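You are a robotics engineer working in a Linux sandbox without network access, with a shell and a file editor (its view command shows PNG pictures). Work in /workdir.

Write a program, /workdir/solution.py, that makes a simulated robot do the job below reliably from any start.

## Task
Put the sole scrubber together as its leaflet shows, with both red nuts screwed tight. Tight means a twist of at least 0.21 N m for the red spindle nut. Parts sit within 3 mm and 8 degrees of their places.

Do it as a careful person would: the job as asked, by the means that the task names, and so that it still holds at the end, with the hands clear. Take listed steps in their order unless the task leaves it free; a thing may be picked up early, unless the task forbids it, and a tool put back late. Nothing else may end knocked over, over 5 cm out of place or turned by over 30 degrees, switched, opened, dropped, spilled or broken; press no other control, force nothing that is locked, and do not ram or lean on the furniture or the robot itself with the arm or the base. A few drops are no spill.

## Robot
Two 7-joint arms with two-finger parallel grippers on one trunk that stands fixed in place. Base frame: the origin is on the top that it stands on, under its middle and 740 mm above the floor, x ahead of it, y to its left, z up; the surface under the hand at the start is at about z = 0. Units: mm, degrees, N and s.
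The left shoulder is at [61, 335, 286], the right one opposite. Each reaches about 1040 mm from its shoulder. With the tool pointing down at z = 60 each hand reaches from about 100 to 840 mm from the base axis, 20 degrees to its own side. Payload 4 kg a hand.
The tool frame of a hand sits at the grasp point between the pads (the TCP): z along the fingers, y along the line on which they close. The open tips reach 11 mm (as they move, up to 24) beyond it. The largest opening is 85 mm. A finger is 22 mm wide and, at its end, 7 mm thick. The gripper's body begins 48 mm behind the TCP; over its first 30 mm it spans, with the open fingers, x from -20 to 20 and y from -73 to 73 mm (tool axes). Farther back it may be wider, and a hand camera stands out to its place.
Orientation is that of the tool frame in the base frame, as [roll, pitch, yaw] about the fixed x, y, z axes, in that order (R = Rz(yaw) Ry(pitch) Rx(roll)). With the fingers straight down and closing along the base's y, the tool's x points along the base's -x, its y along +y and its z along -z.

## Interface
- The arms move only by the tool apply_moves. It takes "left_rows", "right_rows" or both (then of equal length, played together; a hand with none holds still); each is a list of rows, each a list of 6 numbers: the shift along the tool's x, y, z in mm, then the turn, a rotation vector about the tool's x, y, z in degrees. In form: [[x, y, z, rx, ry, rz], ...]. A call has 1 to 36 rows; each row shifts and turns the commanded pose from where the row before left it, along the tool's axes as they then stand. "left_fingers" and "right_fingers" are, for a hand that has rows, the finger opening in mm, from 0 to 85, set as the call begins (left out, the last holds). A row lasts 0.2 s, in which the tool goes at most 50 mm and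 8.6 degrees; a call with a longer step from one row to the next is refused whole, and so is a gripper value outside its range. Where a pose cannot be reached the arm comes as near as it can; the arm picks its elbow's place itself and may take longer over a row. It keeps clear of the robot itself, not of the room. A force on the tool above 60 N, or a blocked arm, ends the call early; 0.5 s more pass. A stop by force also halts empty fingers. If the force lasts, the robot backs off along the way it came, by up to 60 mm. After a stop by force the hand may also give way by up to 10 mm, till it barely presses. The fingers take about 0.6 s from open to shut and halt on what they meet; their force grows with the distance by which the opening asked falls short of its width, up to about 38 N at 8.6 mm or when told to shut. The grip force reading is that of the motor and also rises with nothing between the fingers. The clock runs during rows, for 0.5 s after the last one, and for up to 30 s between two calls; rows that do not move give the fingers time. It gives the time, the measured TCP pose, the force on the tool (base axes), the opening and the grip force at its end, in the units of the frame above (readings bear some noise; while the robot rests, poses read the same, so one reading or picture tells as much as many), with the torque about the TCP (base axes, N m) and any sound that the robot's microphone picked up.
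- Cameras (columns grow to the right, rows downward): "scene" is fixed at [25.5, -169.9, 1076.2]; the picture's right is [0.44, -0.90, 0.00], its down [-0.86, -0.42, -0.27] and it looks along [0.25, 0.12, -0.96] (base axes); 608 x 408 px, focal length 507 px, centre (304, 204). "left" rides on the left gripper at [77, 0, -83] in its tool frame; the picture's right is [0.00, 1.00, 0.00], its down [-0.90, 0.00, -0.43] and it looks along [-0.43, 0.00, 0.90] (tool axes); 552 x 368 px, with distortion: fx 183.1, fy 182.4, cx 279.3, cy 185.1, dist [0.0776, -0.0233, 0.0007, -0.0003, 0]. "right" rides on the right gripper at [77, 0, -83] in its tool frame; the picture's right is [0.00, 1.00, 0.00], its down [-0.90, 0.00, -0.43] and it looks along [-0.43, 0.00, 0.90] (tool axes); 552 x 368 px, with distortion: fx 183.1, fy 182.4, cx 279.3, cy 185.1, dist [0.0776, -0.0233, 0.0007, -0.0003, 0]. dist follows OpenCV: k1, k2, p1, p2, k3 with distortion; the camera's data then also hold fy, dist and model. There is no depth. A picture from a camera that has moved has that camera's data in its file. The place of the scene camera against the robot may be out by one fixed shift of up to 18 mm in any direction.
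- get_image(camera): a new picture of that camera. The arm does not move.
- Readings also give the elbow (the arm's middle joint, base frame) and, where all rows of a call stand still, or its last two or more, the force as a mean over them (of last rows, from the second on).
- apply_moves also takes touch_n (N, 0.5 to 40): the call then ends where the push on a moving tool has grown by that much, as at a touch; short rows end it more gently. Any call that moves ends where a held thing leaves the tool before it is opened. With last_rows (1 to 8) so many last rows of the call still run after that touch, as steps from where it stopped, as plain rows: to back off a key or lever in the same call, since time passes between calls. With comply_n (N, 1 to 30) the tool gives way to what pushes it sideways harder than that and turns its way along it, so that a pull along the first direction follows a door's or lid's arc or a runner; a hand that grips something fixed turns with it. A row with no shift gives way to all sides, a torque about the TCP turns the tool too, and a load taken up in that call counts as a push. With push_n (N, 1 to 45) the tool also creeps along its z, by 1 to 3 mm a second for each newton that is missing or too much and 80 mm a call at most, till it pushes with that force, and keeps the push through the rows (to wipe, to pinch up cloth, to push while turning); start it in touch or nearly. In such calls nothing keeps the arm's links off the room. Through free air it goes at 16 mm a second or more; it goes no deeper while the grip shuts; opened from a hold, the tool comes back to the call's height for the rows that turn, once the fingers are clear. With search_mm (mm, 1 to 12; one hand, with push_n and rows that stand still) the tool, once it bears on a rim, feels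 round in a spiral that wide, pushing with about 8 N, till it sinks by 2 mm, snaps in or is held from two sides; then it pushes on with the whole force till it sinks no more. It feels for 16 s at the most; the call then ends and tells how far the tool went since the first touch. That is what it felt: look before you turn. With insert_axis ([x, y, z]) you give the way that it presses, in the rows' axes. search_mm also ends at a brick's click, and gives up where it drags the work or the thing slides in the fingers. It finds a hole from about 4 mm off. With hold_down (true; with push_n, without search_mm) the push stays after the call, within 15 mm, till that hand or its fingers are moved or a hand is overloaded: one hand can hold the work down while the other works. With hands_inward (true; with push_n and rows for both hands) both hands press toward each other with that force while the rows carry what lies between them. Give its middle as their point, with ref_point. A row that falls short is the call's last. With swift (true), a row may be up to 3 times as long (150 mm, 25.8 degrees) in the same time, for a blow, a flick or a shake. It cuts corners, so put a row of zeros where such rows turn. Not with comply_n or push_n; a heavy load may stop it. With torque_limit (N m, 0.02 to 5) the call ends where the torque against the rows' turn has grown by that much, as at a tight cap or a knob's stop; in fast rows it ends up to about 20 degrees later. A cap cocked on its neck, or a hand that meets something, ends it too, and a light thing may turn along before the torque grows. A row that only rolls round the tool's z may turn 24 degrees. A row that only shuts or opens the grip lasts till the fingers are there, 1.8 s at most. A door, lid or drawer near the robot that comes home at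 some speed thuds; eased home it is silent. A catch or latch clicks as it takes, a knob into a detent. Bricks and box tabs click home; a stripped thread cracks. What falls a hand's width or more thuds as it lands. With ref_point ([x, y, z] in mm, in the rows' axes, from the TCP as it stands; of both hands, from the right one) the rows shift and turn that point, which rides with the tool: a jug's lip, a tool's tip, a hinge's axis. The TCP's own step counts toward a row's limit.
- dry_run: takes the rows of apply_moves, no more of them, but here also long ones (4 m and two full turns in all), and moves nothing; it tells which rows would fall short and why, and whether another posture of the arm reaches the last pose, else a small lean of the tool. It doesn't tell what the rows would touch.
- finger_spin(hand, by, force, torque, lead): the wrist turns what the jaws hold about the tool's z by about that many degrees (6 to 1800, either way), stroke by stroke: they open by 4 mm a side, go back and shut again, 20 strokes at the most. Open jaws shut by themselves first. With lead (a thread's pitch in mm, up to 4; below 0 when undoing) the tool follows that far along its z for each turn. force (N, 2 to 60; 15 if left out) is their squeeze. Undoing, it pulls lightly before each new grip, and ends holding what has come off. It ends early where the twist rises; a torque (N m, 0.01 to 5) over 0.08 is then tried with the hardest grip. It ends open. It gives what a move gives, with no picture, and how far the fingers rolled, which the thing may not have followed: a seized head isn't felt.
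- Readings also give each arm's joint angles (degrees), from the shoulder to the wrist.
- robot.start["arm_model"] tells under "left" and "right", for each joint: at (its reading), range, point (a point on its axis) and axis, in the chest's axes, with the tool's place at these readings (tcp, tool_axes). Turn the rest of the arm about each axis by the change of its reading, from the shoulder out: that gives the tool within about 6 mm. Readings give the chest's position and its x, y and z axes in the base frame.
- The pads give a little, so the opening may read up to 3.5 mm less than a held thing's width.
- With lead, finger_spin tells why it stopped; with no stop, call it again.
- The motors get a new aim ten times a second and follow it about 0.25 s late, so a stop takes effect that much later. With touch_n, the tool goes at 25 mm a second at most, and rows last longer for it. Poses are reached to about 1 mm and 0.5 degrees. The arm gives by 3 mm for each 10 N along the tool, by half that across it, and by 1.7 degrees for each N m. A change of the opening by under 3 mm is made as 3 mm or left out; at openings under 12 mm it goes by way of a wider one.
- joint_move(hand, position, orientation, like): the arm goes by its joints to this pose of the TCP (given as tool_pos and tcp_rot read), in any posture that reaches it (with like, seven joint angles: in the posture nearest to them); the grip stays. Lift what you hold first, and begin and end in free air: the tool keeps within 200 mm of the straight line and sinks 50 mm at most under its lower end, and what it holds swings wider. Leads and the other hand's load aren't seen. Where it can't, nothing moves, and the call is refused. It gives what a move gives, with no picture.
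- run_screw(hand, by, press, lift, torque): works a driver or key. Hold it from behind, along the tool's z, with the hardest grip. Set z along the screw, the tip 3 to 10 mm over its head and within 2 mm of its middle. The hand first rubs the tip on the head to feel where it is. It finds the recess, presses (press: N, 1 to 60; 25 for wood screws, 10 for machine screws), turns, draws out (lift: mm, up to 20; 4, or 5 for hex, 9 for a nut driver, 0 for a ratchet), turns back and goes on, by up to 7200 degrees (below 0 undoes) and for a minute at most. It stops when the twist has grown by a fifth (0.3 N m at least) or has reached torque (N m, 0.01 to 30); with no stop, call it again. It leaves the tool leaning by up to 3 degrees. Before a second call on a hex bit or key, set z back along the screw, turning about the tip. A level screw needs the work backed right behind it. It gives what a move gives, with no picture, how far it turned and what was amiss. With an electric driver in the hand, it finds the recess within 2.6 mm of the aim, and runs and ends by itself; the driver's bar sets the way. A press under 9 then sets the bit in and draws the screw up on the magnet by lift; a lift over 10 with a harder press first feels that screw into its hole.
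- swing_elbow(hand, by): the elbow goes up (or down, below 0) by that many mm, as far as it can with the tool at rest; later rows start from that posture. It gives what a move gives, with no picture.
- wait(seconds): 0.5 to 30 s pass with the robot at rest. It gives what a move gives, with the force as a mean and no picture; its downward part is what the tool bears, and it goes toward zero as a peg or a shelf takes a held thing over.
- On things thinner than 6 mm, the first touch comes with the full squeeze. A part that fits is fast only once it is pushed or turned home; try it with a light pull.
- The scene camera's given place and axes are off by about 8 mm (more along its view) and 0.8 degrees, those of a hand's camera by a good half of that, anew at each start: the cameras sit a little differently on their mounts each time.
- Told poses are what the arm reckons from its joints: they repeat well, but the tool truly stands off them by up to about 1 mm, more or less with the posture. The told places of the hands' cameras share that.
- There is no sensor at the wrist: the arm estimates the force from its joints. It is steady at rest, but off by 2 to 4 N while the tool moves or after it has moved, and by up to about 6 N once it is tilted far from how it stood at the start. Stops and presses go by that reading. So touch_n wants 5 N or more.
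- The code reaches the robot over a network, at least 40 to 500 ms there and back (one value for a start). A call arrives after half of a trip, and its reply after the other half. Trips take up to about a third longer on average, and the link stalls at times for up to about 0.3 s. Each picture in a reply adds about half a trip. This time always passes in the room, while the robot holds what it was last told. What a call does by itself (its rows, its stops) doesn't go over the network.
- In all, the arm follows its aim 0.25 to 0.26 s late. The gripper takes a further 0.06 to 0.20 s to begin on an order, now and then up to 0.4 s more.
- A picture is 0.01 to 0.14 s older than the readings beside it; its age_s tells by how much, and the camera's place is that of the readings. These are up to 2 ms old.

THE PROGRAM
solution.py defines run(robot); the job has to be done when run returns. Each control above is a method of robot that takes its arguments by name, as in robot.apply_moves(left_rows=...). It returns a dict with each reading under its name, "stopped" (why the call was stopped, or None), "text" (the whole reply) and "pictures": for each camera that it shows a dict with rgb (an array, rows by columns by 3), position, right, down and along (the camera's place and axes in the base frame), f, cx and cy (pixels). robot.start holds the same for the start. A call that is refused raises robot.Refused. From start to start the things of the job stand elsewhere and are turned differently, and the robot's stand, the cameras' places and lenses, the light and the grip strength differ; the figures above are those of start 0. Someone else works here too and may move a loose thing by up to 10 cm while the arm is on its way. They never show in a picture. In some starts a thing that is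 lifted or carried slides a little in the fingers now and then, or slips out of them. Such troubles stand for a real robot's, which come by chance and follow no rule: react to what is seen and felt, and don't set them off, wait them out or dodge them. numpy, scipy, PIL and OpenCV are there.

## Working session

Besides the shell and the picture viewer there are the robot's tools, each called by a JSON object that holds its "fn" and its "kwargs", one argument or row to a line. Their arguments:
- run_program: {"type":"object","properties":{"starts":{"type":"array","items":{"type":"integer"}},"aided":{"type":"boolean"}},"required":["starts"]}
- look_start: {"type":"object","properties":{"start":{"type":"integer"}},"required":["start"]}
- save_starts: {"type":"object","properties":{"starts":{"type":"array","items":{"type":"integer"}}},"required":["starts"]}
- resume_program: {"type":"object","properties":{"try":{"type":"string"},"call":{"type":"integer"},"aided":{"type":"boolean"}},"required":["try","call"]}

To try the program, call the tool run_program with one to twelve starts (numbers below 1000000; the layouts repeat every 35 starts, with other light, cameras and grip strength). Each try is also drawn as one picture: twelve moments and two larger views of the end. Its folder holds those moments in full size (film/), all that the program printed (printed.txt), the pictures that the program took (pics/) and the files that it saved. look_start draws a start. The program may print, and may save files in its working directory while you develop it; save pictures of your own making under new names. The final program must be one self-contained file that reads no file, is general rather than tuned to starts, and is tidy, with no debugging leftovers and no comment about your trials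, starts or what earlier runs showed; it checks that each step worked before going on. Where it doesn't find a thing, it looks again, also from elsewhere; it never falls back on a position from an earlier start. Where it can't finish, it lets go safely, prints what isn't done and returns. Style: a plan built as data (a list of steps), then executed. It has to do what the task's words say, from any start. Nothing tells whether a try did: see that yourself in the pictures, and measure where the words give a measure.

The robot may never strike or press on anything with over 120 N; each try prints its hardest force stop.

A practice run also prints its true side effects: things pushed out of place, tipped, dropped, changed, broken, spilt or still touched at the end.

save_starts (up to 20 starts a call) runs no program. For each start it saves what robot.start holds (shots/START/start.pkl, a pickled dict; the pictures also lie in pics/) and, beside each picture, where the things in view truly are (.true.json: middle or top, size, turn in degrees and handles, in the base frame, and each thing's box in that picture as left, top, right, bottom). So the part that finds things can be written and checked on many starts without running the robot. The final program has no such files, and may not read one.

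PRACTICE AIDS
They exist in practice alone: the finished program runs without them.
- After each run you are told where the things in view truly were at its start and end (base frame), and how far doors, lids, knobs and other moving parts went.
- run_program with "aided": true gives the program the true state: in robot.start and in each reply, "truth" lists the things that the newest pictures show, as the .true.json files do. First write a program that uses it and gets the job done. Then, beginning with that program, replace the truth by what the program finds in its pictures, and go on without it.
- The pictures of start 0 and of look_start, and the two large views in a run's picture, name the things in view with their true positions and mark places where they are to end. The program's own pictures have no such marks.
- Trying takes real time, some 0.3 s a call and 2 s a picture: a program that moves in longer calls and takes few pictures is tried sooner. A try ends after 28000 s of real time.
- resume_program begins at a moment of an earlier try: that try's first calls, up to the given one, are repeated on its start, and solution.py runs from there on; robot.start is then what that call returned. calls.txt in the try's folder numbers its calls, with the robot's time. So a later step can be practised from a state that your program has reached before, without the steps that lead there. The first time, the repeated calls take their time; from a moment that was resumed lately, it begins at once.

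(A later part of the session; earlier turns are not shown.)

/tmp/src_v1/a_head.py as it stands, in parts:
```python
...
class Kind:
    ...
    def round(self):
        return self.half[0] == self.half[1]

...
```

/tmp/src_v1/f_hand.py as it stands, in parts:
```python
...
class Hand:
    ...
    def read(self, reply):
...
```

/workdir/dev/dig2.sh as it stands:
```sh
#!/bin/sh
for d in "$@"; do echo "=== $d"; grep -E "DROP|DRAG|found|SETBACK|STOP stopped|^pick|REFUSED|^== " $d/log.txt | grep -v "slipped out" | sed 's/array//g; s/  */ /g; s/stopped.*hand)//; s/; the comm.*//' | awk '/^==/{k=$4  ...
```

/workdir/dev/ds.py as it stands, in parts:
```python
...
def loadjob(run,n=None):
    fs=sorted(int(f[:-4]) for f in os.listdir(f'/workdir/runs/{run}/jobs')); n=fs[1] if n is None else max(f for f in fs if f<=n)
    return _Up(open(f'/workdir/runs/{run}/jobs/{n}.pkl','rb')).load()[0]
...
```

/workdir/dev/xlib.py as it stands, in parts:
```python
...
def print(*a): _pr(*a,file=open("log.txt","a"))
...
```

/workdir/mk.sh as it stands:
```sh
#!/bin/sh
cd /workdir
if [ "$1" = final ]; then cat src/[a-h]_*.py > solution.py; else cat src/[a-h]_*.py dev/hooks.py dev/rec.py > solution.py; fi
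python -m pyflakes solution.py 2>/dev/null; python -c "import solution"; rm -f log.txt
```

{"fn": "run_program", "kwargs": {
  "starts": [31,66,148,158],
  "aided": true
}}

```text
start 31: the program ran to its end; ended at 1461 s after 740 calls; force stops 0; side effects: none; picture: runs/047_start31/film.png
truly, at the start (base frame, mm): black brush ring middle [92.0, -52.0, 9.0], turned 17.0 degrees; blue brush ring middle [449.0, 20.0, 9.0], turned -137.0 degrees; white brush ring middle [333.0, -111.0, 9.0], turned -174.0 degrees; flange middle [277.0, -252.0, 5.0], turned -12.0 degrees; flange middle [430.0, -89.0, 5.0], turned -111.0 degrees; splash guard middle [194.0, -238.0, 31.0], turned 3.0 degrees; black brush ring middle [573.0, -712.0, 9.0], turned 119.0 degrees; blue brush ring middle [503.0, -610.0, 9.0], turned -110.0 degrees; white brush ring middle [173.0, -631.0, 9.0], turned 107.0 degrees; flange middle [411.0, -559.0, 5.0], turned 171.0 degrees; flange middle [126.0, -466.0, 5.0], turned -134.0 degrees; splash guard middle [298.0, -538.0, 31.0], turned -102.0 degrees; flat sole brush middle [246.0, -359.0, 16.0], turned 69.0 degrees; red spindle nut middle [259.0, -136.0, 7.0], turned -119.0 degrees; red spindle nut middle [273.0, -460.0, 7.0], turned -150.0 degrees; worn stud middle [360.0, 120.0, 133.0], turned -90.0 degrees
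truly, at the end (base frame, mm): black brush ring middle [428.0, -240.0, 74.0], turned -89.0 degrees; blue brush ring middle [428.0, -240.0, 92.0], turned 0.0 degrees; white brush ring middle [428.0, -400.0, 110.0], turned 91.0 degrees; flange middle [428.0, -400.0, 123.0], turned 1.0 degrees; splash guard middle [427.0, -186.0, 81.0], turned 90.0 degrees; black brush ring middle [428.0, -400.0, 74.0], turned 90.0 degrees; blue brush ring middle [428.0, -400.0, 92.0], turned -89.0 degrees; white brush ring middle [428.0, -240.0, 110.0], turned -91.0 degrees; flange middle [428.0, -240.0, 123.0], turned -95.0 degrees; splash guard middle [427.0, -455.0, 81.0], turned -90.0 degrees; flat sole brush middle [428.0, -320.0, 66.0], turned 90.0 degrees; red spindle nut middle [428.0, -400.0, 135.0], turned 147.0 degrees; red spindle nut middle [428.0, -240.0, 135.0], turned -155.0 degrees
The sole scrubber is put together and both nuts are tight.

start 66: the program ran to its end; ended at 1492 s after 743 calls; force stops 0; side effects: none; picture: runs/047_start66/film.png
truly, at the start (base frame, mm): black brush ring middle [92.0, -52.0, 9.0], turned 17.0 degrees; blue brush ring middle [449.0, 20.0, 9.0], turned -137.0 degrees; white brush ring middle [333.0, -111.0, 9.0], turned -174.0 degrees; flange middle [277.0, -252.0, 5.0], turned -12.0 degrees; flange middle [430.0, -89.0, 5.0], turned -111.0 degrees; splash guard middle [194.0, -238.0, 31.0], turned 3.0 degrees; black brush ring middle [573.0, -712.0, 9.0], turned 119.0 degrees; blue brush ring middle [503.0, -610.0, 9.0], turned -110.0 degrees; white brush ring middle [173.0, -631.0, 9.0], turned 107.0 degrees; flange middle [411.0, -559.0, 5.0], turned 171.0 degrees; flange middle [126.0, -466.0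, 5.0], turned -134.0 degrees; splash guard middle [298.0, -538.0, 31.0], turned -102.0 degrees; flat sole brush middle [246.0, -359.0, 16.0], turned 69.0 degrees; red spindle nut middle [259.0, -136.0, 7.0], turned -119.0 degrees; red spindle nut middle [273.0, -460.0, 7.0], turned -150.0 degrees; worn stud middle [412.0, 120.0, 133.0], turned -90.0 degrees
truly, at the end (base frame, mm): black brush ring middle [428.0, -240.0, 74.0], turned -89.0 degrees; blue brush ring middle [428.0, -240.0, 92.0], turned -90.0 degrees; white brush ring middle [428.0, -400.0, 110.0], turned 90.0 degrees; flange middle [428.0, -400.0, 123.0], turned 1.0 degrees; splash guard middle [427.0, -185.0, 81.0], turned 90.0 degrees; black brush ring middle [428.0, -400.0, 74.0], turned 87.0 degrees; blue brush ring middle [428.0, -400.0, 92.0], turned -91.0 degrees; white brush ring middle [428.0, -240.0, 110.0], turned -90.0 degrees; flange middle [428.0, -240.0, 123.0], turned -90.0 degrees; splash guard middle [428.0, -455.0, 81.0], turned -90.0 degrees; flat sole brush middle [427.0, -320.0, 66.0], turned 90.0 degrees; red spindle nut middle [428.0, -400.0, 135.0], turned 151.0 degrees; red spindle nut middle [428.0, -240.0, 135.0], turned -151.0 degrees
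The sole scrubber is put together and both nuts are tight.

start 148: the program ran to its end; ended at 1497 s after 774 calls; force stops 0; side effects: none; picture: runs/047_start148/film.png
truly, at the start (base frame, mm): black brush ring middle [281.0, 151.0, 9.0], turned -160.0 degrees; blue brush ring middle [417.0, 260.0, 9.0], turned -51.0 degrees; white brush ring middle [142.0, 73.0, 9.0], turned -106.0 degrees; flange middle [194.0, -247.0, 5.0], turned 165.0 degrees; flange middle [205.0, -173.0, 5.0], turned 116.0 degrees; splash guard middle [424.0, 76.0, 31.0], turned 61.0 degrees; black brush ring middle [423.0, -408.0, 9.0], turned -23.0 degrees; blue brush ring middle [183.0, -350.0, 9.0], turned -55.0 degrees; white brush ring middle [527.0, -447.0, 9.0], turned -40.0 degrees; flange middle [276.0, -324.0, 5.0], turned 137.0 degrees; flange middle [85.0, -484.0, 5.0], turned -160.0 degrees; splash guard middle [306.0, -432.0, 31.0], turned -7.0 degrees; flat sole brush middle [199.0, -57.0, 16.0], turned -26.0 degrees; red spindle nut middle [311.0, 53.0, 7.0], turned -170.0 degrees; scrubber leaflet middle [582.0, -170.0, 133.0], turned -90.0 degrees; worn stud middle [362.0, 270.0, 133.0], turned -90.0 degrees
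truly, at the end (base frame, mm): black brush ring middle [378.0, -250.0, 74.0], turned 90.0 degrees; blue brush ring middle [378.0, -90.0, 92.0], turned -90.0 degrees; white brush ring middle [378.0, -90.0, 110.0], turned 179.0 degrees; splash guard middle [378.0, -305.0, 81.0], turned 90.0 degrees; black brush ring middle [378.0, -90.0, 74.0], turned 1.0 degrees; blue brush ring middle [378.0, -250.0, 92.0], turned 0.0 degrees; white brush ring middle [378.0, -250.0, 110.0], turned 0.0 degrees; flange middle [378.0, -250.0, 123.0], turned 90.0 degrees; flange middle [378.0, -90.0, 123.0], turned -91.0 degrees; splash guard middle [377.0, -35.0, 81.0], turned 90.0 degrees; flat sole brush middle [377.0, -171.0, 66.0], turned 90.0 degrees; red spindle nut middle [378.0, -250.0, 135.0], turned 127.0 degrees; red spindle nut middle [378.0, -90.0, 135.0], turned 88.0 degrees
The sole scrubber is put together and both nuts are tight.

start 158: the program ran to its end; ended at 1657 s after 787 calls; force stops 0; side effects: none; picture: runs/047_start158/film.png
truly, at the start (base frame, mm): black brush ring middle [274.0, 168.0, 9.0], turned 36.0 degrees; blue brush ring middle [373.0, 263.0, 9.0], turned -64.0 degrees; white brush ring middle [619.0, 219.0, 9.0], turned -47.0 degrees; flange middle [228.0, -37.0, 5.0], turned -25.0 degrees; flange middle [169.0, 165.0, 5.0], turned -112.0 degrees; splash guard middle [144.0, 242.0, 31.0], turned -63.0 degrees; black brush ring middle [415.0, -321.0, 9.0], turned 46.0 degrees; blue brush ring middle [572.0, -430.0, 9.0], turned 20.0 degrees; white brush ring middle [318.0, -269.0, 9.0], turned 124.0 degrees; flange middle [218.0, -257.0, 5.0], turned 64.0 degrees; flange middle [379.0, -462.0, 5.0], turned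 -96.0 degrees; splash guard middle [195.0, -452.0, 31.0], turned 82.0 degrees; flat sole brush middle [126.0, -220.0, 16.0], turned 174.0 degrees; red spindle nut middle [143.0, 28.0, 7.0], turned -123.0 degrees; red spindle nut middle [214.0, -384.0, 7.0], turned 158.0 degrees; scrubber leaflet middle [582.0, -70.0, 133.0], turned -90.0 degrees
truly, at the end (base frame, mm): black brush ring middle [378.0, -150.0, 74.0], turned 1.0 degrees; blue brush ring middle [378.0, 10.0, 92.0], turned -91.0 degrees; white brush ring middle [378.0, 10.0, 110.0], turned 89.0 degrees; flange middle [378.0, 10.0, 123.0], turned 0.0 degrees; splash guard middle [378.0, 65.0, 81.0], turned 90.0 degrees; black brush ring middle [378.0, 10.0, 74.0], turned 90.0 degrees; blue brush ring middle [378.0, -150.0, 92.0], turned 90.0 degrees; white brush ring middle [378.0, -150.0, 110.0], turned -180.0 degrees; flange middle [378.0, -150.0, 123.0], turned -91.0 degrees; splash guard middle [378.0, -205.0, 81.0], turned 90.0 degrees; flat sole brush middle [378.0, -71.0, 66.0], turned 90.0 degrees; red spindle nut middle [378.0, -150.0, 135.0], turned 132.0 degrees; red spindle nut middle [378.0, 10.0, 135.0], turned 141.0 degrees
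The sole scrubber is put together and both nuts are tight.
```

```bash
cd /workdir; for s in 31 66 148 158; do grep -h survey runs/047_start$s/log.txt; N=60 dev/dig2.sh runs/047_start$s | grep -v '^== #' | cut -c1-170; done; python - <<'E'
exec(open('/workdir/dev/ds.py').read())
for r in ('047_start31','047_start66'):
    b=loadjob(r).bench
    for s in b.others:
        print(type(s).__name__, round(s.top), s.slope, (s.corners.min(0).round(0),s.corners.max(0).round()) if not isinstance(s,Wall) else (s.normals[s.offsets.argmin()], s.offsets.min()))
E
```

```text
survey {'left': (array([ 429.64, -320.  ,    0.  ]), np.float64(0.14)), 'right': (array([ 428.1 , -320.88,    0.  ]), np.float64(-0.27))} missing [] solids 7
=== runs/047_start31
!! #63 t=137.8 SETBACK in travel: a pose is out of reach
pick right [431. -90. 0.] up [0. 0. 1.] axis None yaw 215 lean 0 spare 16.0 gap 29.4
pick right [ 412. -560. 0.] up [0. 0. 1.] axis None yaw 145 lean 0 spare 16.0 gap 36.7
pick right [ 248. -359. 0.] up [0. 0. 1.] axis 1 yaw 159 lean -20 spare 16.0 gap 31.0
pick right [ 574. -714. 0.] up [0. 0. 1.] axis None yaw 145 lean 10 spare 16.0 gap 16.5
pick right [ 503. -611. 0.] up [0. 0. 1.] axis None yaw 150 lean 0 spare 16.0 gap 28.3
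pick right [450. 21. 0.] up [0. 0. 1.] axis None yaw 85 lean 0 spare 16.0 gap 14.3
pick right [ 333. -111. 0.] up [0. 0. 1.] axis None yaw 240 lean 0 spare 16.0 gap 16.2
pick right [ 278. -252. 0.] up [0. 0. 1.] axis None yaw 70 lean 20 spare 16.0 gap 18.2
pick right [ 128. -467. 0.] up [0. 0. 1.] axis None yaw 115 lean -30 spare 16.0 gap 38.6
pick right [ 297. -539. 0.] up [0. 0. 1.] axis 1 yaw 167 lean 0 spare 16.0 gap 46.9
pick left [ 195. -239. 0.] up [0. 0. 1.] axis 1 yaw 93 lean 0 spare 16.0 gap 28.8
pick right [ 260. -137. 0.] up [0. 0. 1.] axis None yaw 225 lean -10 spare 16.0 gap 45.0
pick right [ 274. -461. 0.] up [0. 0. 1.] axis None yaw 150 lean -10 spare 16.0 gap 24.5
survey {'left': (array([ 427.71, -319.92,    0.  ]), np.float64(-0.03)), 'right': (array([ 428.11, -320.16,    0.  ]), np.float64(0.07))} missing [] solids 7
=== runs/047_start66
!! #63 t=142.4 SETBACK in travel: a pose is out of reach
pick right [429. -89. 0.] up [0. 0. 1.] axis None yaw 215 lean 0 spare 16.0 gap 28.9
pick right [ 411. -559. 0.] up [0. 0. 1.] axis None yaw 145 lean 0 spare 16.0 gap 36.3
pick right [ 246. -358. 0.] up [0. 0. 1.] axis 1 yaw 159 lean -20 spare 16.0 gap 31.5
pick right [ 573. -712. 0.] up [0. 0. 1.] axis None yaw 215 lean 0 spare 16.0 gap 14.1
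pick right [ 504. -609. 0.] up [0. 0. 1.] axis None yaw 150 lean 0 spare 16.0 gap 23.7
pick right [449. 21. 0.] up [0. 0. 1.] axis None yaw 175 lean 0 spare 16.0 gap 14.8
pick right [ 332. -111. 0.] up [0. 0. 1.] axis None yaw 240 lean 0 spare 16.0 gap 16.1
pick right [ 276. -252. 0.] up [0. 0. 1.] axis None yaw 70 lean 20 spare 16.0 gap 19.3
pick right [ 126. -466. 0.] up [0. 0. 1.] axis None yaw 115 lean -30 spare 16.0 gap 39.2
pick right [ 298. -539. 0.] up [0. 0. 1.] axis 1 yaw 167 lean 0 spare 16.0 gap 46.3
pick left [ 194. -238. 0.] up [0. 0. 1.] axis 1 yaw 93 lean 0 spare 16.0 gap 27.2
pick right [ 259. -136. 0.] up [0. 0. 1.] axis None yaw 225 lean -10 spare 16.0 gap 45.0
pick right [ 273. -460. 0.] up [0. 0. 1.] axis None yaw 150 lean -10 spare 16.0 gap 24.4
survey {'left': (array([ 377.67, -170.37,    0.  ]), np.float64(0.0)), 'right': (array([ 377.62, -170.39,    0.  ]), np.float64(-0.06))} missing [] solids 7
=== runs/047_start148
!! #67 t=146.2 SETBACK in travel: a pose is out of reach
pick left [ 205. -173. 0.] up [0. 0. 1.] axis None yaw 105 lean 0 spare 16.0 gap 37.2
pick left [ 193. -247. 0.] up [0. 0. 1.] axis None yaw 105 lean 0 spare 16.0 gap 22.0
pick left [199. -57. 0.] up [0. 0. 1.] axis 1 yaw 64 lean 0 spare 16.0 gap 54.1
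pick right [280. 150. 0.] up [0. 0. 1.] axis None yaw 285 lean 0 spare 16.0 gap 15.3
pick right [ 422. -408. 0.] up [0. 0. 1.] axis None yaw 170 lean 0 spare 16.0 gap 24.2
pick left [ 183. -350. 0.] up [0. 0. 1.] axis None yaw 45 lean 20 spare 16.0 gap 15.4
pick right [417. 260. 0.] up [0. 0. 1.] axis None yaw 320 lean 40 spare 16.0 gap 4.7
pick right [ 527. -447. 0.] up [0. 0. 1.] axis None yaw 120 lean 0 spare 16.0 gap 17.4
pick right [141. 73. 0.] up [0. 0. 1.] axis None yaw 260 lean 0 spare 16.0 gap 37.4
pick left [ 276. -324. 0.] up [0. 0. 1.] axis None yaw 180 lean 0 spare 16.0 gap 12.5
pick right [ 84. -484. 0.] up [0. 0. 1.] axis None yaw 160 lean -30 spare 16.0 gap 23.8
pick right [423. 75. 0.] up [0. 0. 1.] axis 1 yaw 150 lean 0 spare 16.0 gap 51.2
pick right [ 306. -432. 0.] up [0. 0. 1.] axis 1 yaw 82 lean 0 spare 16.0 gap 71.7
pick right [311. 53. 0.] up [0. 0. 1.] axis None yaw 235 lean 0 spare 16.0 gap 27.9
pick right [ 78. -409. 0.] up [0. 0. 1.] axis None yaw 140 lean -40 spare 16.0 gap 6.5
survey {'left': (array([378.1, -69.8,   0. ]), np.float64(-0.05)), 'right': (array([378.05, -69.49,   0.  ]), np.float64(0.07))} missing [] solids 8
=== runs/047_start158
pick right [169. 166. 0.] up [0. 0. 1.] axis None yaw 260 lean 0 spare 16.0 gap 26.3
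pick left [228. -36. 0.] up [0. 0. 1.] axis None yaw 115 lean 0 spare 16.0 gap 25.6
#116 t=271.8 apply_moves STOP : the held thing left the tool
#147 found (([218.67, -37.67, 4.5 ]), ([-0., 0., 1.]), ([ 0.5 , 0.87, -0. ])) truth ([218.0, -38.0, 5.0], -29.0, 0)
pick left [ 219. -256. 0.] up [0. 0. 1.] axis None yaw 105 lean 0 spare 16.0 gap 24.8
pick left [ 127. -219. 0.] up [0. 0. 1.] axis 1 yaw 265 lean -10 spare 16.0 gap 20.4
pick right [274. 168. 0.] up [0. 0. 1.] axis None yaw 245 lean 0 spare 16.0 gap 46.1
pick right [ 415. -320. 0.] up [0. 0. 1.] axis None yaw 180 lean 0 spare 16.0 gap 35.2
pick right [ 572. -429. 0.] up [0. 0. 1.] axis None yaw 170 lean 0 spare 16.0 gap 32.8
pick left [373. 263. 0.] up [0. 0. 1.] axis None yaw 155 lean -10 spare 16.0 gap 18.0
pick left [ 318. -269. 0.] up [0. 0. 1.] axis None yaw 105 lean 0 spare 16.0 gap 17.7
pick left [619. 219. 0.] up [0. 0. 1.] axis None yaw 30 lean 0 spare 16.0 gap -3.2
pick right [ 379. -461. 0.] up [0. 0. 1.] axis None yaw 210 lean 0 spare 16.0 gap 14.9
pick right [219. -38. 0.] up [-0. 0. 1.] axis None yaw 240 lean 0 spare 16.0 gap 34.9
pick right [ 196. -451. 0.] up [0. 0. 1.] axis 1 yaw 171 lean -20 spare 16.0 gap 7.7
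pick right [144. 243. 0.] up [0. 0. 1.] axis 1 yaw 27 lean 20 spare 16.0 gap 5.3
pick right [143. 28. 0.] up [0. 0. 1.] axis None yaw 255 lean 0 spare 16.0 gap 18.6
pick left [ 214. -384. 0.] up [0. 0. 1.] axis None yaw 100 lean 10 spare 16.0 gap 19.6
Solid 38 [0. 0.] (array([192.,  63.]), array([328., 391.]))
Solid 140 [0. 0.] (array([328.,  55.]), array([468., 363.]))
Solid -857 [ 1.66 -0.  ] (array([ 519., -536.]), array([ 700., -102.]))
Solid -850 [1.61 0.01] (array([529.,  28.]), array([719., 463.]))
Wall 3000 [0. 0.] (array([-1., -0.]), np.float64(-700.0))
Wall 3000 [0. 0.] (array([0., 1.]), np.float64(-791.8781127929688))
Wall 3000 [0. 0.] (array([ 0., -1.]), np.float64(-674.1218872070312))
Solid 38 [0. 0.] (array([188.,  64.]), array([324., 392.]))
Solid 140 [0. 0.] (array([328.,  56.]), array([436., 364.]))
Solid -871 [ 1.68 -0.01] (array([ 518., -540.]), array([ 699., -101.]))
Solid -813 [1.55 0.01] (array([525.,  32.]), array([722., 460.]))
Wall 3000 [0. 0.] (array([-1., -0.]), np.float64(-700.0))
Wall 3000 [0. 0.] (array([0., 1.]), np.float64(-791.158203125))
Wall 3000 [0. 0.] (array([ 0., -1.]), np.float64(-670.841796875))
```

```bash
cd /workdir; grep -h "^pick" runs/047_start31/log.txt | cut -c1-150 | sed -n 4,9p; grep -h "in: calls" runs/047_start31/log.txt runs/047_start66/log.txt | cut -c1-40 | tr '\n' ';'; ./mk.sh final; python /tmp/unused.py; awk 'length>124' solution.py; cp solution.py /tmp/final_v2.py; cp -r src /tmp/src_v2; md5sum solution.py
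```

```text
pick right [ 574. -714.    0.] up [0. 0. 1.] axis None yaw 145 lean 10 spare 16.0 gap 16.5
pick right [ 93. -52.   0.] up [0. 0. 1.] axis None yaw 10 lean 30 spare 16.0 gap 14.6
pick right [ 503. -611.    0.] up [0. 0. 1.] axis None yaw 150 lean 0 spare 16.0 gap 28.3
pick right [450.  21.   0.] up [0. 0. 1.] axis None yaw 85 lean 0 spare 16.0 gap 14.3
pick right [ 333. -111.    0.] up [0. 0. 1.] axis None yaw 240 lean 0 spare 16.0 gap 16.2
pick right [ 172. -632.    0.] up [0. 0. 1.] axis None yaw 330 lean 10 spare 16.0 gap 46.1
  in: calls 5 foot 75.4 slid -0.1 seat [;  in: calls 5 foot 75.2 slid 1.2 seat [ ;  in: calls 8 foot 49.9 slid -0.0 seat [;  in: calls 5 foot 75.3 slid 0.1 seat [ ;  in: calls 5 foot 76.1 slid -0.1 seat [;  in: calls 5 foot 85.1 slid -0.1 seat [;  in: calls 5 foot 82.9 slid 0.1 seat [ ;  in: calls 5 foot 101.0 slid -0.0 seat ;  in: calls 5 foot 101.0 slid -0.0 seat ;  in: calls 5 foot 119.0 slid -0.0 seat ;  in: calls 5 foot 118.9 slid 0.1 seat [;  in: calls 8 foot 50.1 slid -0.1 seat [;  in: calls 8 foot 50.0 slid -0.0 seat [;  in: calls 5 foot 135.2 slid 0.1 seat [;  in: calls 5 foot 135.5 slid -0.0 seat ;  in: calls 5 foot 75.9 slid -0.0 seat [;  in: calls 5 foot 75.8 slid 0.1 seat [ ;  in: calls 8 foot 50.0 slid -0.3 seat [;  in: calls 5 foot 75.7 slid -0.1 seat [;  in: calls 7 foot 76.2 slid 0.2 seat [ ;  in: calls 5 foot 83.1 slid -0.0 seat [;  in: calls 5 foot 82.8 slid 0.2 seat [ ;  in: calls 5 foot 100.9 slid 0.1 seat [;  in: calls 5 foot 101.1 slid -0.1 seat ;  in: calls 5 foot 118.9 slid 0.0 seat [;  in: calls 5 foot 119.0 slid -0.1 seat ;  in: calls 8 foot 50.0 slid 0.0 seat [ ;  in: calls 9 foot 50.4 slid 0.0 seat [ ;  in: calls 5 foot 135.2 slid 0.0 seat [;  in: calls 5 foot 135.5 slid 0.0 seat [;def run
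def survey
def tighten
aebf5c53fca0fbbe7cea4212a8e59b74  solution.py
```

{"fn": "run_program", "kwargs": {
  "starts": [32,33,34,381,350,351,352,353,354,355,356,357],
  "aided": false
}}

```text
start 32: the program ran to its end; ended at 1935 s after 904 calls; force stops 0; side effects: none; picture: runs/048_start32/film.png
truly, at the start (base frame, mm): black brush ring middle [295.0, 159.0, 9.0], turned -64.0 degrees; blue brush ring middle [491.0, 218.0, 9.0], turned 14.0 degrees; white brush ring middle [393.0, 271.0, 9.0], turned 118.0 degrees; flange middle [194.0, 28.0, 5.0], turned -84.0 degrees; flange middle [485.0, 337.0, 5.0], turned 53.0 degrees; splash guard middle [186.0, 303.0, 31.0], turned -104.0 degrees; black brush ring middle [383.0, -241.0, 9.0], turned 179.0 degrees; blue brush ring middle [555.0, -426.0, 9.0], turned -179.0 degrees; white brush ring middle [365.0, -397.0, 9.0], turned 35.0 degrees; flange middle [281.0, -318.0, 5.0], turned 72.0 degrees; flange middle [174.0, -270.0, 5.0], turned 168.0 degrees; splash guard middle [447.0, -310.0, 31.0], turned -177.0 degrees; flat sole brush middle [265.0, -61.0, 16.0], turned -11.0 degrees; red spindle nut middle [167.0, 96.0, 7.0], turned 48.0 degrees; red spindle nut middle [262.0, -162.0, 7.0], turned 71.0 degrees; scrubber leaflet middle [630.0, -50.0, 133.0], turned -90.0 degrees
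truly, at the end (base frame, mm): black brush ring middle [428.0, -100.0, 74.0], turned -92.0 degrees; blue brush ring middle [428.0, 60.0, 92.0], turned 89.0 degrees; white brush ring middle [428.0, -101.0, 110.0], turned 89.0 degrees; splash guard middle [428.0, 115.0, 81.0], turned -90.0 degrees; black brush ring middle [428.0, 60.0, 74.0], turned 180.0 degrees; blue brush ring middle [428.0, -101.0, 92.0], turned 180.0 degrees; white brush ring middle [428.0, 60.0, 110.0], turned -92.0 degrees; flange middle [428.0, 60.0, 123.0], turned 93.0 degrees; flange middle [428.0, -100.0, 123.0], turned 90.0 degrees; splash guard middle [427.0, -155.0, 81.0], turned 90.0 degrees; flat sole brush middle [427.0, -20.0, 66.0], turned 90.0 degrees; red spindle nut middle [428.0, -100.0, 135.0], turned -23.0 degrees; red spindle nut middle [428.0, 60.0, 135.0], turned 58.0 degrees
The sole scrubber is put together and both nuts are tight.

start 33: the program ran to its end; ended at 2246 s after 880 calls; force stops 0; side effects: none; picture: runs/048_start33/film.png
truly, at the start (base frame, mm): black brush ring middle [49.0, 159.0, 9.0], turned 52.0 degrees; blue brush ring middle [257.0, 126.0, 9.0], turned 141.0 degrees; white brush ring middle [498.0, 231.0, 9.0], turned -170.0 degrees; flange middle [284.0, 224.0, 5.0], turned -156.0 degrees; flange middle [195.0, 21.0, 5.0], turned -83.0 degrees; splash guard middle [395.0, 218.0, 31.0], turned -112.0 degrees; black brush ring middle [147.0, -250.0, 9.0], turned -13.0 degrees; blue brush ring middle [351.0, -453.0, 9.0], turned -41.0 degrees; white brush ring middle [103.0, -117.0, 9.0], turned 36.0 degrees; flange middle [242.0, -211.0, 5.0], turned 169.0 degrees; flange middle [133.0, -25.0, 5.0], turned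 9.0 degrees; splash guard middle [380.0, -377.0, 31.0], turned 88.0 degrees; flat sole brush middle [248.0, -77.0, 16.0], turned 6.0 degrees; red spindle nut middle [140.0, 59.0, 7.0], turned -104.0 degrees; red spindle nut middle [531.0, -314.0, 7.0], turned -86.0 degrees; worn stud middle [362.0, 370.0, 133.0], turned -90.0 degrees
truly, at the end (base frame, mm): black brush ring middle [378.0, 10.0, 74.0], turned -1.0 degrees; blue brush ring middle [378.0, -150.0, 92.0], turned 87.0 degrees; white brush ring middle [378.0, -150.0, 110.0], turned -90.0 degrees; flange middle [378.0, -150.0, 123.0], turned 95.0 degrees; splash guard middle [378.0, 65.0, 81.0], turned -90.0 degrees; black brush ring middle [378.0, -150.0, 74.0], turned -90.0 degrees; blue brush ring middle [378.0, 10.0, 92.0], turned 0.0 degrees; white brush ring middle [378.0, 10.0, 110.0], turned 90.0 degrees; flange middle [378.0, 10.0, 123.0], turned 180.0 degrees; splash guard middle [377.0, -205.0, 81.0], turned 90.0 degrees; flat sole brush middle [378.0, -70.0, 66.0], turned 90.0 degrees; red spindle nut middle [378.0, -150.0, 135.0], turned 164.0 degrees; red spindle nut middle [378.0, 10.0, 135.0], turned -179.0 degrees
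The sole scrubber is put together and both nuts are tight.

start 34: the program ran to its end; ended at 1748 s after 841 calls; force stops 0; side effects: studs leaflet was pushed out of place; picture: runs/048_start34/film.png
truly, at the start (base frame, mm): black brush ring middle [223.0, 243.0, 9.0], turned -152.0 degrees; blue brush ring middle [426.0, 419.0, 9.0], turned 164.0 degrees; white brush ring middle [555.0, 311.0, 9.0], turned -12.0 degrees; flange middle [247.0, 156.0, 5.0], turned 105.0 degrees; flange middle [372.0, 296.0, 5.0], turned -95.0 degrees; splash guard middle [151.0, 3.0, 31.0], turned 175.0 degrees; black brush ring middle [443.0, -360.0, 9.0], turned 122.0 degrees; blue brush ring middle [556.0, -262.0, 9.0], turned 109.0 degrees; white brush ring middle [253.0, -222.0, 9.0], turned 91.0 degrees; flange middle [178.0, -149.0, 5.0], turned -84.0 degrees; flange middle [48.0, -164.0, 5.0], turned 158.0 degrees; splash guard middle [305.0, -291.0, 31.0], turned 84.0 degrees; flat sole brush middle [224.0, 35.0, 16.0], turned 1.0 degrees; red spindle nut middle [154.0, 160.0, 7.0], turned 180.0 degrees; red spindle nut middle [421.0, -225.0, 7.0], turned -63.0 degrees; scrubber leaflet middle [582.0, 30.0, 133.0], turned -90.0 degrees
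truly, at the end (base frame, mm): black brush ring middle [378.0, 110.0, 74.0], turned -90.0 degrees; blue brush ring middle [378.0, 110.0, 92.0], turned 88.0 degrees; white brush ring middle [378.0, 110.0, 110.0], turned 176.0 degrees; flange middle [378.0, -50.0, 123.0], turned 88.0 degrees; splash guard middle [377.0, -105.0, 81.0], turned -90.0 degrees; black brush ring middle [378.0, -50.0, 74.0], turned 89.0 degrees; blue brush ring middle [378.0, -50.0, 92.0], turned 180.0 degrees; white brush ring middle [378.0, -50.0, 110.0], turned 89.0 degrees; flange middle [378.0, 110.0, 123.0], turned -2.0 degrees; splash guard middle [378.0, 164.0, 81.0], turned 90.0 degrees; flat sole brush middle [377.0, 30.0, 66.0], turned -90.0 degrees; red spindle nut middle [378.0, 110.0, 135.0], turned 120.0 degrees; red spindle nut middle [378.0, -50.0, 135.0], turned -94.0 degrees
The sole scrubber is put together and both nuts are tight.

start 381: the program ran to its end; ended at 1505 s after 740 calls; force stops 0; side effects: none; picture: runs/048_start381/film.png
truly, at the start (base frame, mm): black brush ring middle [92.0, -52.0, 9.0], turned 17.0 degrees; blue brush ring middle [449.0, 20.0, 9.0], turned -137.0 degrees; white brush ring middle [332.0, -111.0, 9.0], turned -174.0 degrees; flange middle [277.0, -252.0, 5.0], turned -12.0 degrees; flange middle [430.0, -89.0, 5.0], turned -111.0 degrees; splash guard middle [194.0, -238.0, 31.0], turned 3.0 degrees; black brush ring middle [573.0, -713.0, 9.0], turned 118.0 degrees; blue brush ring middle [503.0, -610.0, 9.0], turned -110.0 degrees; white brush ring middle [172.0, -631.0, 9.0], turned 107.0 degrees; flange middle [411.0, -559.0, 5.0], turned 171.0 degrees; flange middle [126.0, -466.0, 5.0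], turned -134.0 degrees; splash guard middle [297.0, -538.0, 31.0], turned -102.0 degrees; flat sole brush middle [246.0, -359.0, 16.0], turned 69.0 degrees; red spindle nut middle [259.0, -136.0, 7.0], turned -119.0 degrees; red spindle nut middle [273.0, -460.0, 7.0], turned -150.0 degrees; worn stud middle [412.0, 120.0, 133.0], turned -90.0 degrees
truly, at the end (base frame, mm): black brush ring middle [428.0, -240.0, 74.0], turned -91.0 degrees; blue brush ring middle [428.0, -240.0, 92.0], turned 0.0 degrees; white brush ring middle [428.0, -401.0, 110.0], turned 90.0 degrees; flange middle [427.0, -401.0, 123.0], turned 0.0 degrees; splash guard middle [428.0, -186.0, 81.0], turned 90.0 degrees; black brush ring middle [428.0, -400.0, 74.0], turned 88.0 degrees; blue brush ring middle [428.0, -400.0, 92.0], turned -91.0 degrees; white brush ring middle [428.0, -240.0, 110.0], turned -90.0 degrees; flange middle [428.0, -241.0, 123.0], turned -90.0 degrees; splash guard middle [428.0, -456.0, 81.0], turned -90.0 degrees; flat sole brush middle [428.0, -320.0, 66.0], turned 91.0 degrees; red spindle nut middle [428.0, -400.0, 135.0], turned 145.0 degrees; red spindle nut middle [428.0, -240.0, 135.0], turned -156.0 degrees
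The sole scrubber is put together and both nuts are tight.

start 350: the program ran to its end; ended at 1812 s after 800 calls; force stops 0; side effects: none; picture: runs/048_start350/film.png
truly, at the start (base frame, mm): black brush ring middle [160.0, -18.0, 9.0], turned 155.0 degrees; blue brush ring middle [486.0, 230.0, 9.0], turned -63.0 degrees; white brush ring middle [392.0, 217.0, 9.0], turned -172.0 degrees; flange middle [310.0, 187.0, 5.0], turned 133.0 degrees; flange middle [213.0, 321.0, 5.0], turned 146.0 degrees; splash guard middle [421.0, 327.0, 31.0], turned 48.0 degrees; black brush ring middle [375.0, -239.0, 9.0], turned 120.0 degrees; blue brush ring middle [399.0, -371.0, 9.0], turned -150.0 degrees; white brush ring middle [293.0, -33.0, 9.0], turned 20.0 degrees; flange middle [265.0, -346.0, 5.0], turned 140.0 degrees; flange middle [277.0, -210.0, 5.0], turned -52.0 degrees; splash guard middle [525.0, -307.0, 31.0], turned 119.0 degrees; flat sole brush middle [175.0, 174.0, 16.0], turned 141.0 degrees; red spindle nut middle [292.0, 264.0, 7.0], turned 159.0 degrees; red spindle nut middle [263.0, -132.0, 7.0], turned 14.0 degrees; worn stud middle [360.0, 420.0, 133.0], turned -90.0 degrees
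truly, at the end (base frame, mm): black brush ring middle [428.0, 60.0, 74.0], turned -90.0 degrees; blue brush ring middle [428.0, -101.0, 92.0], turned -89.0 degrees; white brush ring middle [428.0, 60.0, 110.0], turned 179.0 degrees; flange middle [428.0, 60.0, 123.0], turned -180.0 degrees; splash guard middle [428.0, 114.0, 81.0], turned -90.0 degrees; black brush ring middle [428.0, -100.0, 74.0], turned 0.0 degrees; blue brush ring middle [428.0, 60.0, 92.0], turned -91.0 degrees; white brush ring middle [428.0, -100.0, 110.0], turned -1.0 degrees; flange middle [428.0, -100.0, 123.0], turned 179.0 degrees; splash guard middle [428.0, -155.0, 81.0], turned -90.0 degrees; flat sole brush middle [428.0, -20.0, 66.0], turned 90.0 degrees; red spindle nut middle [428.0, 60.0, 135.0], turned 82.0 degrees; red spindle nut middle [428.0, -100.0, 135.0], turned -1.0 degrees
The sole scrubber is put together and both nuts are tight.

start 351: the program ran to its end; ended at 1469 s after 777 calls; force stops 0; side effects: none; picture: runs/048_start351/film.png
truly, at the start (base frame, mm): black brush ring middle [411.0, 342.0, 9.0], turned -156.0 degrees; blue brush ring middle [519.0, 284.0, 9.0], turned -128.0 degrees; white brush ring middle [274.0, 167.0, 9.0], turned 42.0 degrees; flange middle [273.0, -83.0, 5.0], turned -71.0 degrees; flange middle [176.0, 213.0, 5.0], turned 143.0 degrees; splash guard middle [394.0, 219.0, 31.0], turned -46.0 degrees; black brush ring middle [597.0, -358.0, 9.0], turned -10.0 degrees; blue brush ring middle [357.0, -282.0, 9.0], turned -172.0 degrees; white brush ring middle [402.0, -403.0, 9.0], turned 93.0 degrees; flange middle [174.0, -130.0, 5.0], turned -111.0 degrees; flange middle [215.0, -14.0, 5.0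], turned 107.0 degrees; splash guard middle [204.0, -239.0, 31.0], turned -101.0 degrees; flat sole brush middle [455.0, -278.0, 16.0], turned 152.0 degrees; red spindle nut middle [322.0, 247.0, 7.0], turned 178.0 degrees; red spindle nut middle [312.0, -358.0, 7.0], turned 71.0 degrees; scrubber leaflet middle [627.0, -25.0, 133.0], turned -89.0 degrees
truly, at the end (base frame, mm): black brush ring middle [428.0, 60.0, 74.0], turned -90.0 degrees; blue brush ring middle [428.0, -100.0, 92.0], turned 90.0 degrees; white brush ring middle [428.0, -100.0, 110.0], turned 0.0 degrees; splash guard middle [428.0, -156.0, 81.0], turned -90.0 degrees; black brush ring middle [428.0, -100.0, 74.0], turned 89.0 degrees; blue brush ring middle [428.0, 60.0, 92.0], turned 180.0 degrees; white brush ring middle [428.0, 60.0, 110.0], turned 180.0 degrees; flange middle [428.0, -100.0, 123.0], turned -91.0 degrees; flange middle [428.0, 60.0, 123.0], turned 179.0 degrees; splash guard middle [427.0, 115.0, 81.0], turned -90.0 degrees; flat sole brush middle [428.0, -20.0, 66.0], turned 90.0 degrees; red spindle nut middle [428.0, -100.0, 135.0], turned 107.0 degrees; red spindle nut middle [428.0, 60.0, 135.0], turned 86.0 degrees
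The sole scrubber is put together and both nuts are tight.

start 352: the program ran to its end; ended at 1928 s after 849 calls; force stops 0; side effects: none; picture: runs/048_start352/film.png
truly, at the start (base frame, mm): black brush ring middle [117.0, 142.0, 9.0], turned 104.0 degrees; blue brush ring middle [326.0, 242.0, 9.0], turned -3.0 degrees; white brush ring middle [434.0, 320.0, 9.0], turned 105.0 degrees; flange middle [216.0, 59.0, 5.0], turned -108.0 degrees; flange middle [92.0, 47.0, 5.0], turned 37.0 degrees; splash guard middle [289.0, 368.0, 31.0], turned -2.0 degrees; black brush ring middle [413.0, -267.0, 9.0], turned 55.0 degrees; blue brush ring middle [356.0, -163.0, 9.0], turned 13.0 degrees; white brush ring middle [222.0, -188.0, 9.0], turned 164.0 degrees; flange middle [435.0, -166.0, 5.0], turned 92.0 degrees; flange middle [256.0, -325.0, 5.0], turned -77.0 degrees; splash guard middle [141.0, -61.0, 31.0], turned 140.0 degrees; flat sole brush middle [247.0, -96.0, 16.0], turned 77.0 degrees; red spindle nut middle [188.0, 144.0, 7.0], turned 41.0 degrees; red spindle nut middle [562.0, -257.0, 7.0], turned -156.0 degrees; scrubber leaflet middle [570.0, 28.0, 133.0], turned -91.0 degrees
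truly, at the end (base frame, mm): black brush ring middle [378.0, 110.0, 74.0], turned 0.0 degrees; blue brush ring middle [378.0, 110.0, 92.0], turned -1.0 degrees; white brush ring middle [378.0, 110.0, 110.0], turned 90.0 degrees; flange middle [378.0, -50.0, 123.0], turned 90.0 degrees; splash guard middle [378.0, 165.0, 81.0], turned -90.0 degrees; black brush ring middle [378.0, -50.0, 74.0], turned 90.0 degrees; blue brush ring middle [378.0, -50.0, 92.0], turned 0.0 degrees; white brush ring middle [378.0, -50.0, 110.0], turned 179.0 degrees; flange middle [378.0, 110.0, 123.0], turned 0.0 degrees; splash guard middle [378.0, -105.0, 81.0], turned -90.0 degrees; flat sole brush middle [378.0, 30.0, 66.0], turned 90.0 degrees; red spindle nut middle [378.0, -50.0, 135.0], turned -22.0 degrees; red spindle nut middle [378.0, 110.0, 135.0], turned -100.0 degrees
The sole scrubber is put together and both nuts are tight.

start 353: the program ran to its end; ended at 1415 s after 764 calls; force stops 0; side effects: none; picture: runs/048_start353/film.png
truly, at the start (base frame, mm): black brush ring middle [193.0, 122.0, 9.0], turned -175.0 degrees; blue brush ring middle [472.0, 205.0, 9.0], turned -176.0 degrees; white brush ring middle [475.0, 307.0, 9.0], turned 134.0 degrees; flange middle [272.0, -4.0, 5.0], turned -62.0 degrees; flange middle [383.0, 267.0, 5.0], turned -169.0 degrees; splash guard middle [271.0, 289.0, 31.0], turned 160.0 degrees; black brush ring middle [193.0, -369.0, 9.0], turned -159.0 degrees; blue brush ring middle [420.0, -365.0, 9.0], turned 15.0 degrees; white brush ring middle [244.0, -118.0, 9.0], turned 113.0 degrees; flange middle [174.0, -282.0, 5.0], turned 68.0 degrees; flange middle [485.0, -230.0, 5.0], turned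 86.0 degrees; splash guard middle [269.0, -224.0, 31.0], turned 80.0 degrees; flat sole brush middle [177.0, 12.0, 16.0], turned 25.0 degrees; red spindle nut middle [310.0, 143.0, 7.0], turned 49.0 degrees; red spindle nut middle [395.0, -291.0, 7.0], turned -98.0 degrees; scrubber leaflet middle [623.0, -36.0, 133.0], turned -90.0 degrees
truly, at the end (base frame, mm): black brush ring middle [428.0, -100.0, 74.0], turned 179.0 degrees; blue brush ring middle [428.0, -100.0, 92.0], turned 180.0 degrees; white brush ring middle [428.0, -100.0, 110.0], turned 90.0 degrees; flange middle [428.0, -100.0, 123.0], turned -180.0 degrees; splash guard middle [428.0, 116.0, 81.0], turned 90.0 degrees; black brush ring middle [428.0, 60.0, 74.0], turned 0.0 degrees; blue brush ring middle [428.0, 60.0, 92.0], turned 90.0 degrees; white brush ring middle [428.0, 60.0, 110.0], turned 179.0 degrees; flange middle [428.0, 60.0, 123.0], turned 0.0 degrees; splash guard middle [428.0, -155.0, 81.0], turned 90.0 degrees; flat sole brush middle [428.0, -20.0, 66.0], turned -90.0 degrees; red spindle nut middle [428.0, -100.0, 135.0], turned 5.0 degrees; red spindle nut middle [428.0, 60.0, 135.0], turned -109.0 degrees
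The sole scrubber is put together and both nuts are tight.

start 354: the program ran to its end; ended at 1650 s after 795 calls; force stops 0; side effects: none; picture: runs/048_start354/film.png
truly, at the start (base frame, mm): black brush ring middle [135.0, 185.0, 9.0], turned 12.0 degrees; blue brush ring middle [456.0, 372.0, 9.0], turned 5.0 degrees; white brush ring middle [244.0, 78.0, 9.0], turned 165.0 degrees; flange middle [308.0, 277.0, 5.0], turned -149.0 degrees; flange middle [507.0, 249.0, 5.0], turned -102.0 degrees; splash guard middle [113.0, 14.0, 31.0], turned -82.0 degrees; black brush ring middle [538.0, -295.0, 9.0], turned 47.0 degrees; blue brush ring middle [295.0, -215.0, 9.0], turned 122.0 degrees; white brush ring middle [479.0, -401.0, 9.0], turned -27.0 degrees; flange middle [305.0, -358.0, 5.0], turned -25.0 degrees; flange middle [171.0, -213.0, 5.0], turned 42.0 degrees; splash guard middle [299.0, -107.0, 31.0], turned 106.0 degrees; flat sole brush middle [209.0, -91.0, 16.0], turned 2.0 degrees; red spindle nut middle [164.0, 60.0, 7.0], turned -179.0 degrees; red spindle nut middle [181.0, -326.0, 7.0], turned -130.0 degrees; scrubber leaflet middle [631.0, -2.0, 133.0], turned -90.0 degrees
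truly, at the end (base frame, mm): black brush ring middle [428.0, 60.0, 74.0], turned 0.0 degrees; blue brush ring middle [428.0, 60.0, 92.0], turned 0.0 degrees; white brush ring middle [428.0, -100.0, 110.0], turned 90.0 degrees; splash guard middle [429.0, 115.0, 81.0], turned -90.0 degrees; black brush ring middle [428.0, -100.0, 74.0], turned 90.0 degrees; blue brush ring middle [428.0, -100.0, 92.0], turned -180.0 degrees; white brush ring middle [428.0, 60.0, 110.0], turned -1.0 degrees; flange middle [428.0, -100.0, 123.0], turned -179.0 degrees; flange middle [428.0, 60.0, 123.0], turned 1.0 degrees; splash guard middle [427.0, -156.0, 81.0], turned 90.0 degrees; flat sole brush middle [427.0, -21.0, 66.0], turned 90.0 degrees; red spindle nut middle [428.0, -100.0, 135.0], turned 105.0 degrees; red spindle nut middle [428.0, 60.0, 135.0], turned 123.0 degrees
The sole scrubber is put together and both nuts are tight.

start 355: the program ran to its end; ended at 1723 s after 771 calls; force stops 0; side effects: none; picture: runs/048_start355/film.png
truly, at the start (base frame, mm): black brush ring middle [182.0, 241.0, 9.0], turned -170.0 degrees; blue brush ring middle [484.0, 227.0, 9.0], turned -71.0 degrees; white brush ring middle [596.0, 267.0, 9.0], turned 70.0 degrees; flange middle [297.0, 103.0, 5.0], turned -16.0 degrees; flange middle [203.0, 149.0, 5.0], turned 117.0 degrees; splash guard middle [356.0, 211.0, 31.0], turned 108.0 degrees; black brush ring middle [424.0, -215.0, 9.0], turned 10.0 degrees; blue brush ring middle [508.0, -404.0, 9.0], turned 42.0 degrees; white brush ring middle [335.0, -290.0, 9.0], turned 76.0 degrees; flange middle [226.0, -175.0, 5.0], turned -141.0 degrees; flange middle [438.0, -310.0, 5.0], turned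 -155.0 degrees; splash guard middle [146.0, -182.0, 31.0], turned 180.0 degrees; flat sole brush middle [245.0, -46.0, 16.0], turned -95.0 degrees; red spindle nut middle [281.0, 271.0, 7.0], turned -44.0 degrees; red spindle nut middle [406.0, -417.0, 7.0], turned 176.0 degrees; scrubber leaflet middle [632.0, -20.0, 133.0], turned -90.0 degrees
truly, at the end (base frame, mm): black brush ring middle [428.0, 59.0, 74.0], turned -180.0 degrees; blue brush ring middle [428.0, 60.0, 92.0], turned -90.0 degrees; white brush ring middle [428.0, -100.0, 110.0], turned -90.0 degrees; splash guard middle [428.0, -156.0, 81.0], turned 90.0 degrees; black brush ring middle [428.0, -100.0, 74.0], turned 0.0 degrees; blue brush ring middle [428.0, -101.0, 92.0], turned 90.0 degrees; white brush ring middle [428.0, 60.0, 110.0], turned 92.0 degrees; flange middle [428.0, -100.0, 123.0], turned -90.0 degrees; flange middle [428.0, 59.0, 123.0], turned -90.0 degrees; splash guard middle [428.0, 115.0, 81.0], turned -90.0 degrees; flat sole brush middle [428.0, -20.0, 66.0], turned -90.0 degrees; red spindle nut middle [428.0, -100.0, 135.0], turned -117.0 degrees; red spindle nut middle [428.0, 60.0, 135.0], turned -18.0 degrees
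The sole scrubber is put together and both nuts are tight.

start 356: the program ran to its end; ended at 1519 s after 748 calls; force stops 0; side effects: none; picture: runs/048_start356/film.png
truly, at the start (base frame, mm): black brush ring middle [142.0, 200.0, 9.0], turned 9.0 degrees; blue brush ring middle [451.0, 253.0, 9.0], turned 77.0 degrees; white brush ring middle [551.0, 278.0, 9.0], turned 104.0 degrees; flange middle [194.0, 89.0, 5.0], turned -67.0 degrees; flange middle [245.0, 160.0, 5.0], turned -104.0 degrees; splash guard middle [334.0, 235.0, 31.0], turned 149.0 degrees; black brush ring middle [257.0, -247.0, 9.0], turned -36.0 degrees; blue brush ring middle [383.0, -416.0, 9.0], turned -48.0 degrees; white brush ring middle [537.0, -329.0, 9.0], turned -17.0 degrees; flange middle [287.0, -44.0, 5.0], turned 81.0 degrees; flange middle [357.0, -309.0, 5.0], turned 57.0 degrees; splash guard middle [158.0, -187.0, 31.0], turned -136.0 degrees; flat sole brush middle [189.0, -12.0, 16.0], turned -19.0 degrees; red spindle nut middle [280.0, 45.0, 7.0], turned 165.0 degrees; red spindle nut middle [449.0, -220.0, 7.0], turned 104.0 degrees; scrubber leaflet middle [637.0, 5.0, 133.0], turned -90.0 degrees
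truly, at the end (base frame, mm): black brush ring middle [428.0, -100.0, 74.0], turned 0.0 degrees; blue brush ring middle [428.0, -100.0, 92.0], turned -1.0 degrees; white brush ring middle [428.0, 60.0, 110.0], turned 180.0 degrees; splash guard middle [428.0, 114.0, 81.0], turned 90.0 degrees; black brush ring middle [428.0, 60.0, 74.0], turned 1.0 degrees; blue brush ring middle [428.0, 60.0, 92.0], turned 178.0 degrees; white brush ring middle [428.0, -100.0, 110.0], turned 0.0 degrees; flange middle [428.0, -101.0, 123.0], turned 90.0 degrees; flange middle [429.0, 60.0, 123.0], turned 90.0 degrees; splash guard middle [428.0, -155.0, 81.0], turned -90.0 degrees; flat sole brush middle [427.0, -20.0, 66.0], turned -90.0 degrees; red spindle nut middle [428.0, -100.0, 135.0], turned 96.0 degrees; red spindle nut middle [428.0, 60.0, 135.0], turned 164.0 degrees
The sole scrubber is put together and both nuts are tight.

start 357: the program ran to its end; ended at 1756 s after 812 calls; force stops 0; side effects: none; picture: runs/048_start357/film.png
truly, at the start (base frame, mm): black brush ring middle [567.0, 179.0, 9.0], turned -83.0 degrees; blue brush ring middle [359.0, 210.0, 9.0], turned -108.0 degrees; white brush ring middle [450.0, 164.0, 9.0], turned -82.0 degrees; flange middle [464.0, 290.0, 5.0], turned 86.0 degrees; flange middle [238.0, 182.0, 5.0], turned 101.0 degrees; splash guard middle [356.0, 83.0, 31.0], turned 139.0 degrees; black brush ring middle [535.0, -418.0, 9.0], turned 43.0 degrees; blue brush ring middle [213.0, -306.0, 9.0], turned 0.0 degrees; white brush ring middle [253.0, -54.0, 9.0], turned 8.0 degrees; flange middle [188.0, -214.0, 5.0], turned 39.0 degrees; flange middle [150.0, -139.0, 5.0], turned -170.0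 degrees; splash guard middle [348.0, -375.0, 31.0], turned 8.0 degrees; flat sole brush middle [212.0, 59.0, 16.0], turned 78.0 degrees; red spindle nut middle [175.0, 154.0, 7.0], turned -30.0 degrees; red spindle nut middle [276.0, -448.0, 7.0], turned -50.0 degrees; worn stud middle [360.0, 320.0, 133.0], turned -90.0 degrees
truly, at the end (base frame, mm): black brush ring middle [428.0, -40.0, 74.0], turned 180.0 degrees; blue brush ring middle [428.0, -40.0, 92.0], turned -90.0 degrees; white brush ring middle [428.0, -40.0, 110.0], turned -90.0 degrees; flange middle [428.0, -40.0, 123.0], turned 180.0 degrees; splash guard middle [427.0, -255.0, 81.0], turned 90.0 degrees; black brush ring middle [428.0, -200.0, 74.0], turned 90.0 degrees; blue brush ring middle [428.0, -201.0, 92.0], turned 0.0 degrees; white brush ring middle [428.0, -200.0, 110.0], turned 0.0 degrees; flange middle [428.0, -200.0, 123.0], turned 89.0 degrees; splash guard middle [427.0, 15.0, 81.0], turned 90.0 degrees; flat sole brush middle [428.0, -120.0, 66.0], turned -90.0 degrees; red spindle nut middle [428.0, -200.0, 135.0], turned -125.0 degrees; red spindle nut middle [428.0, -40.0, 135.0], turned -24.0 degrees
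The sole scrubber is put together and both nuts are tight.
```

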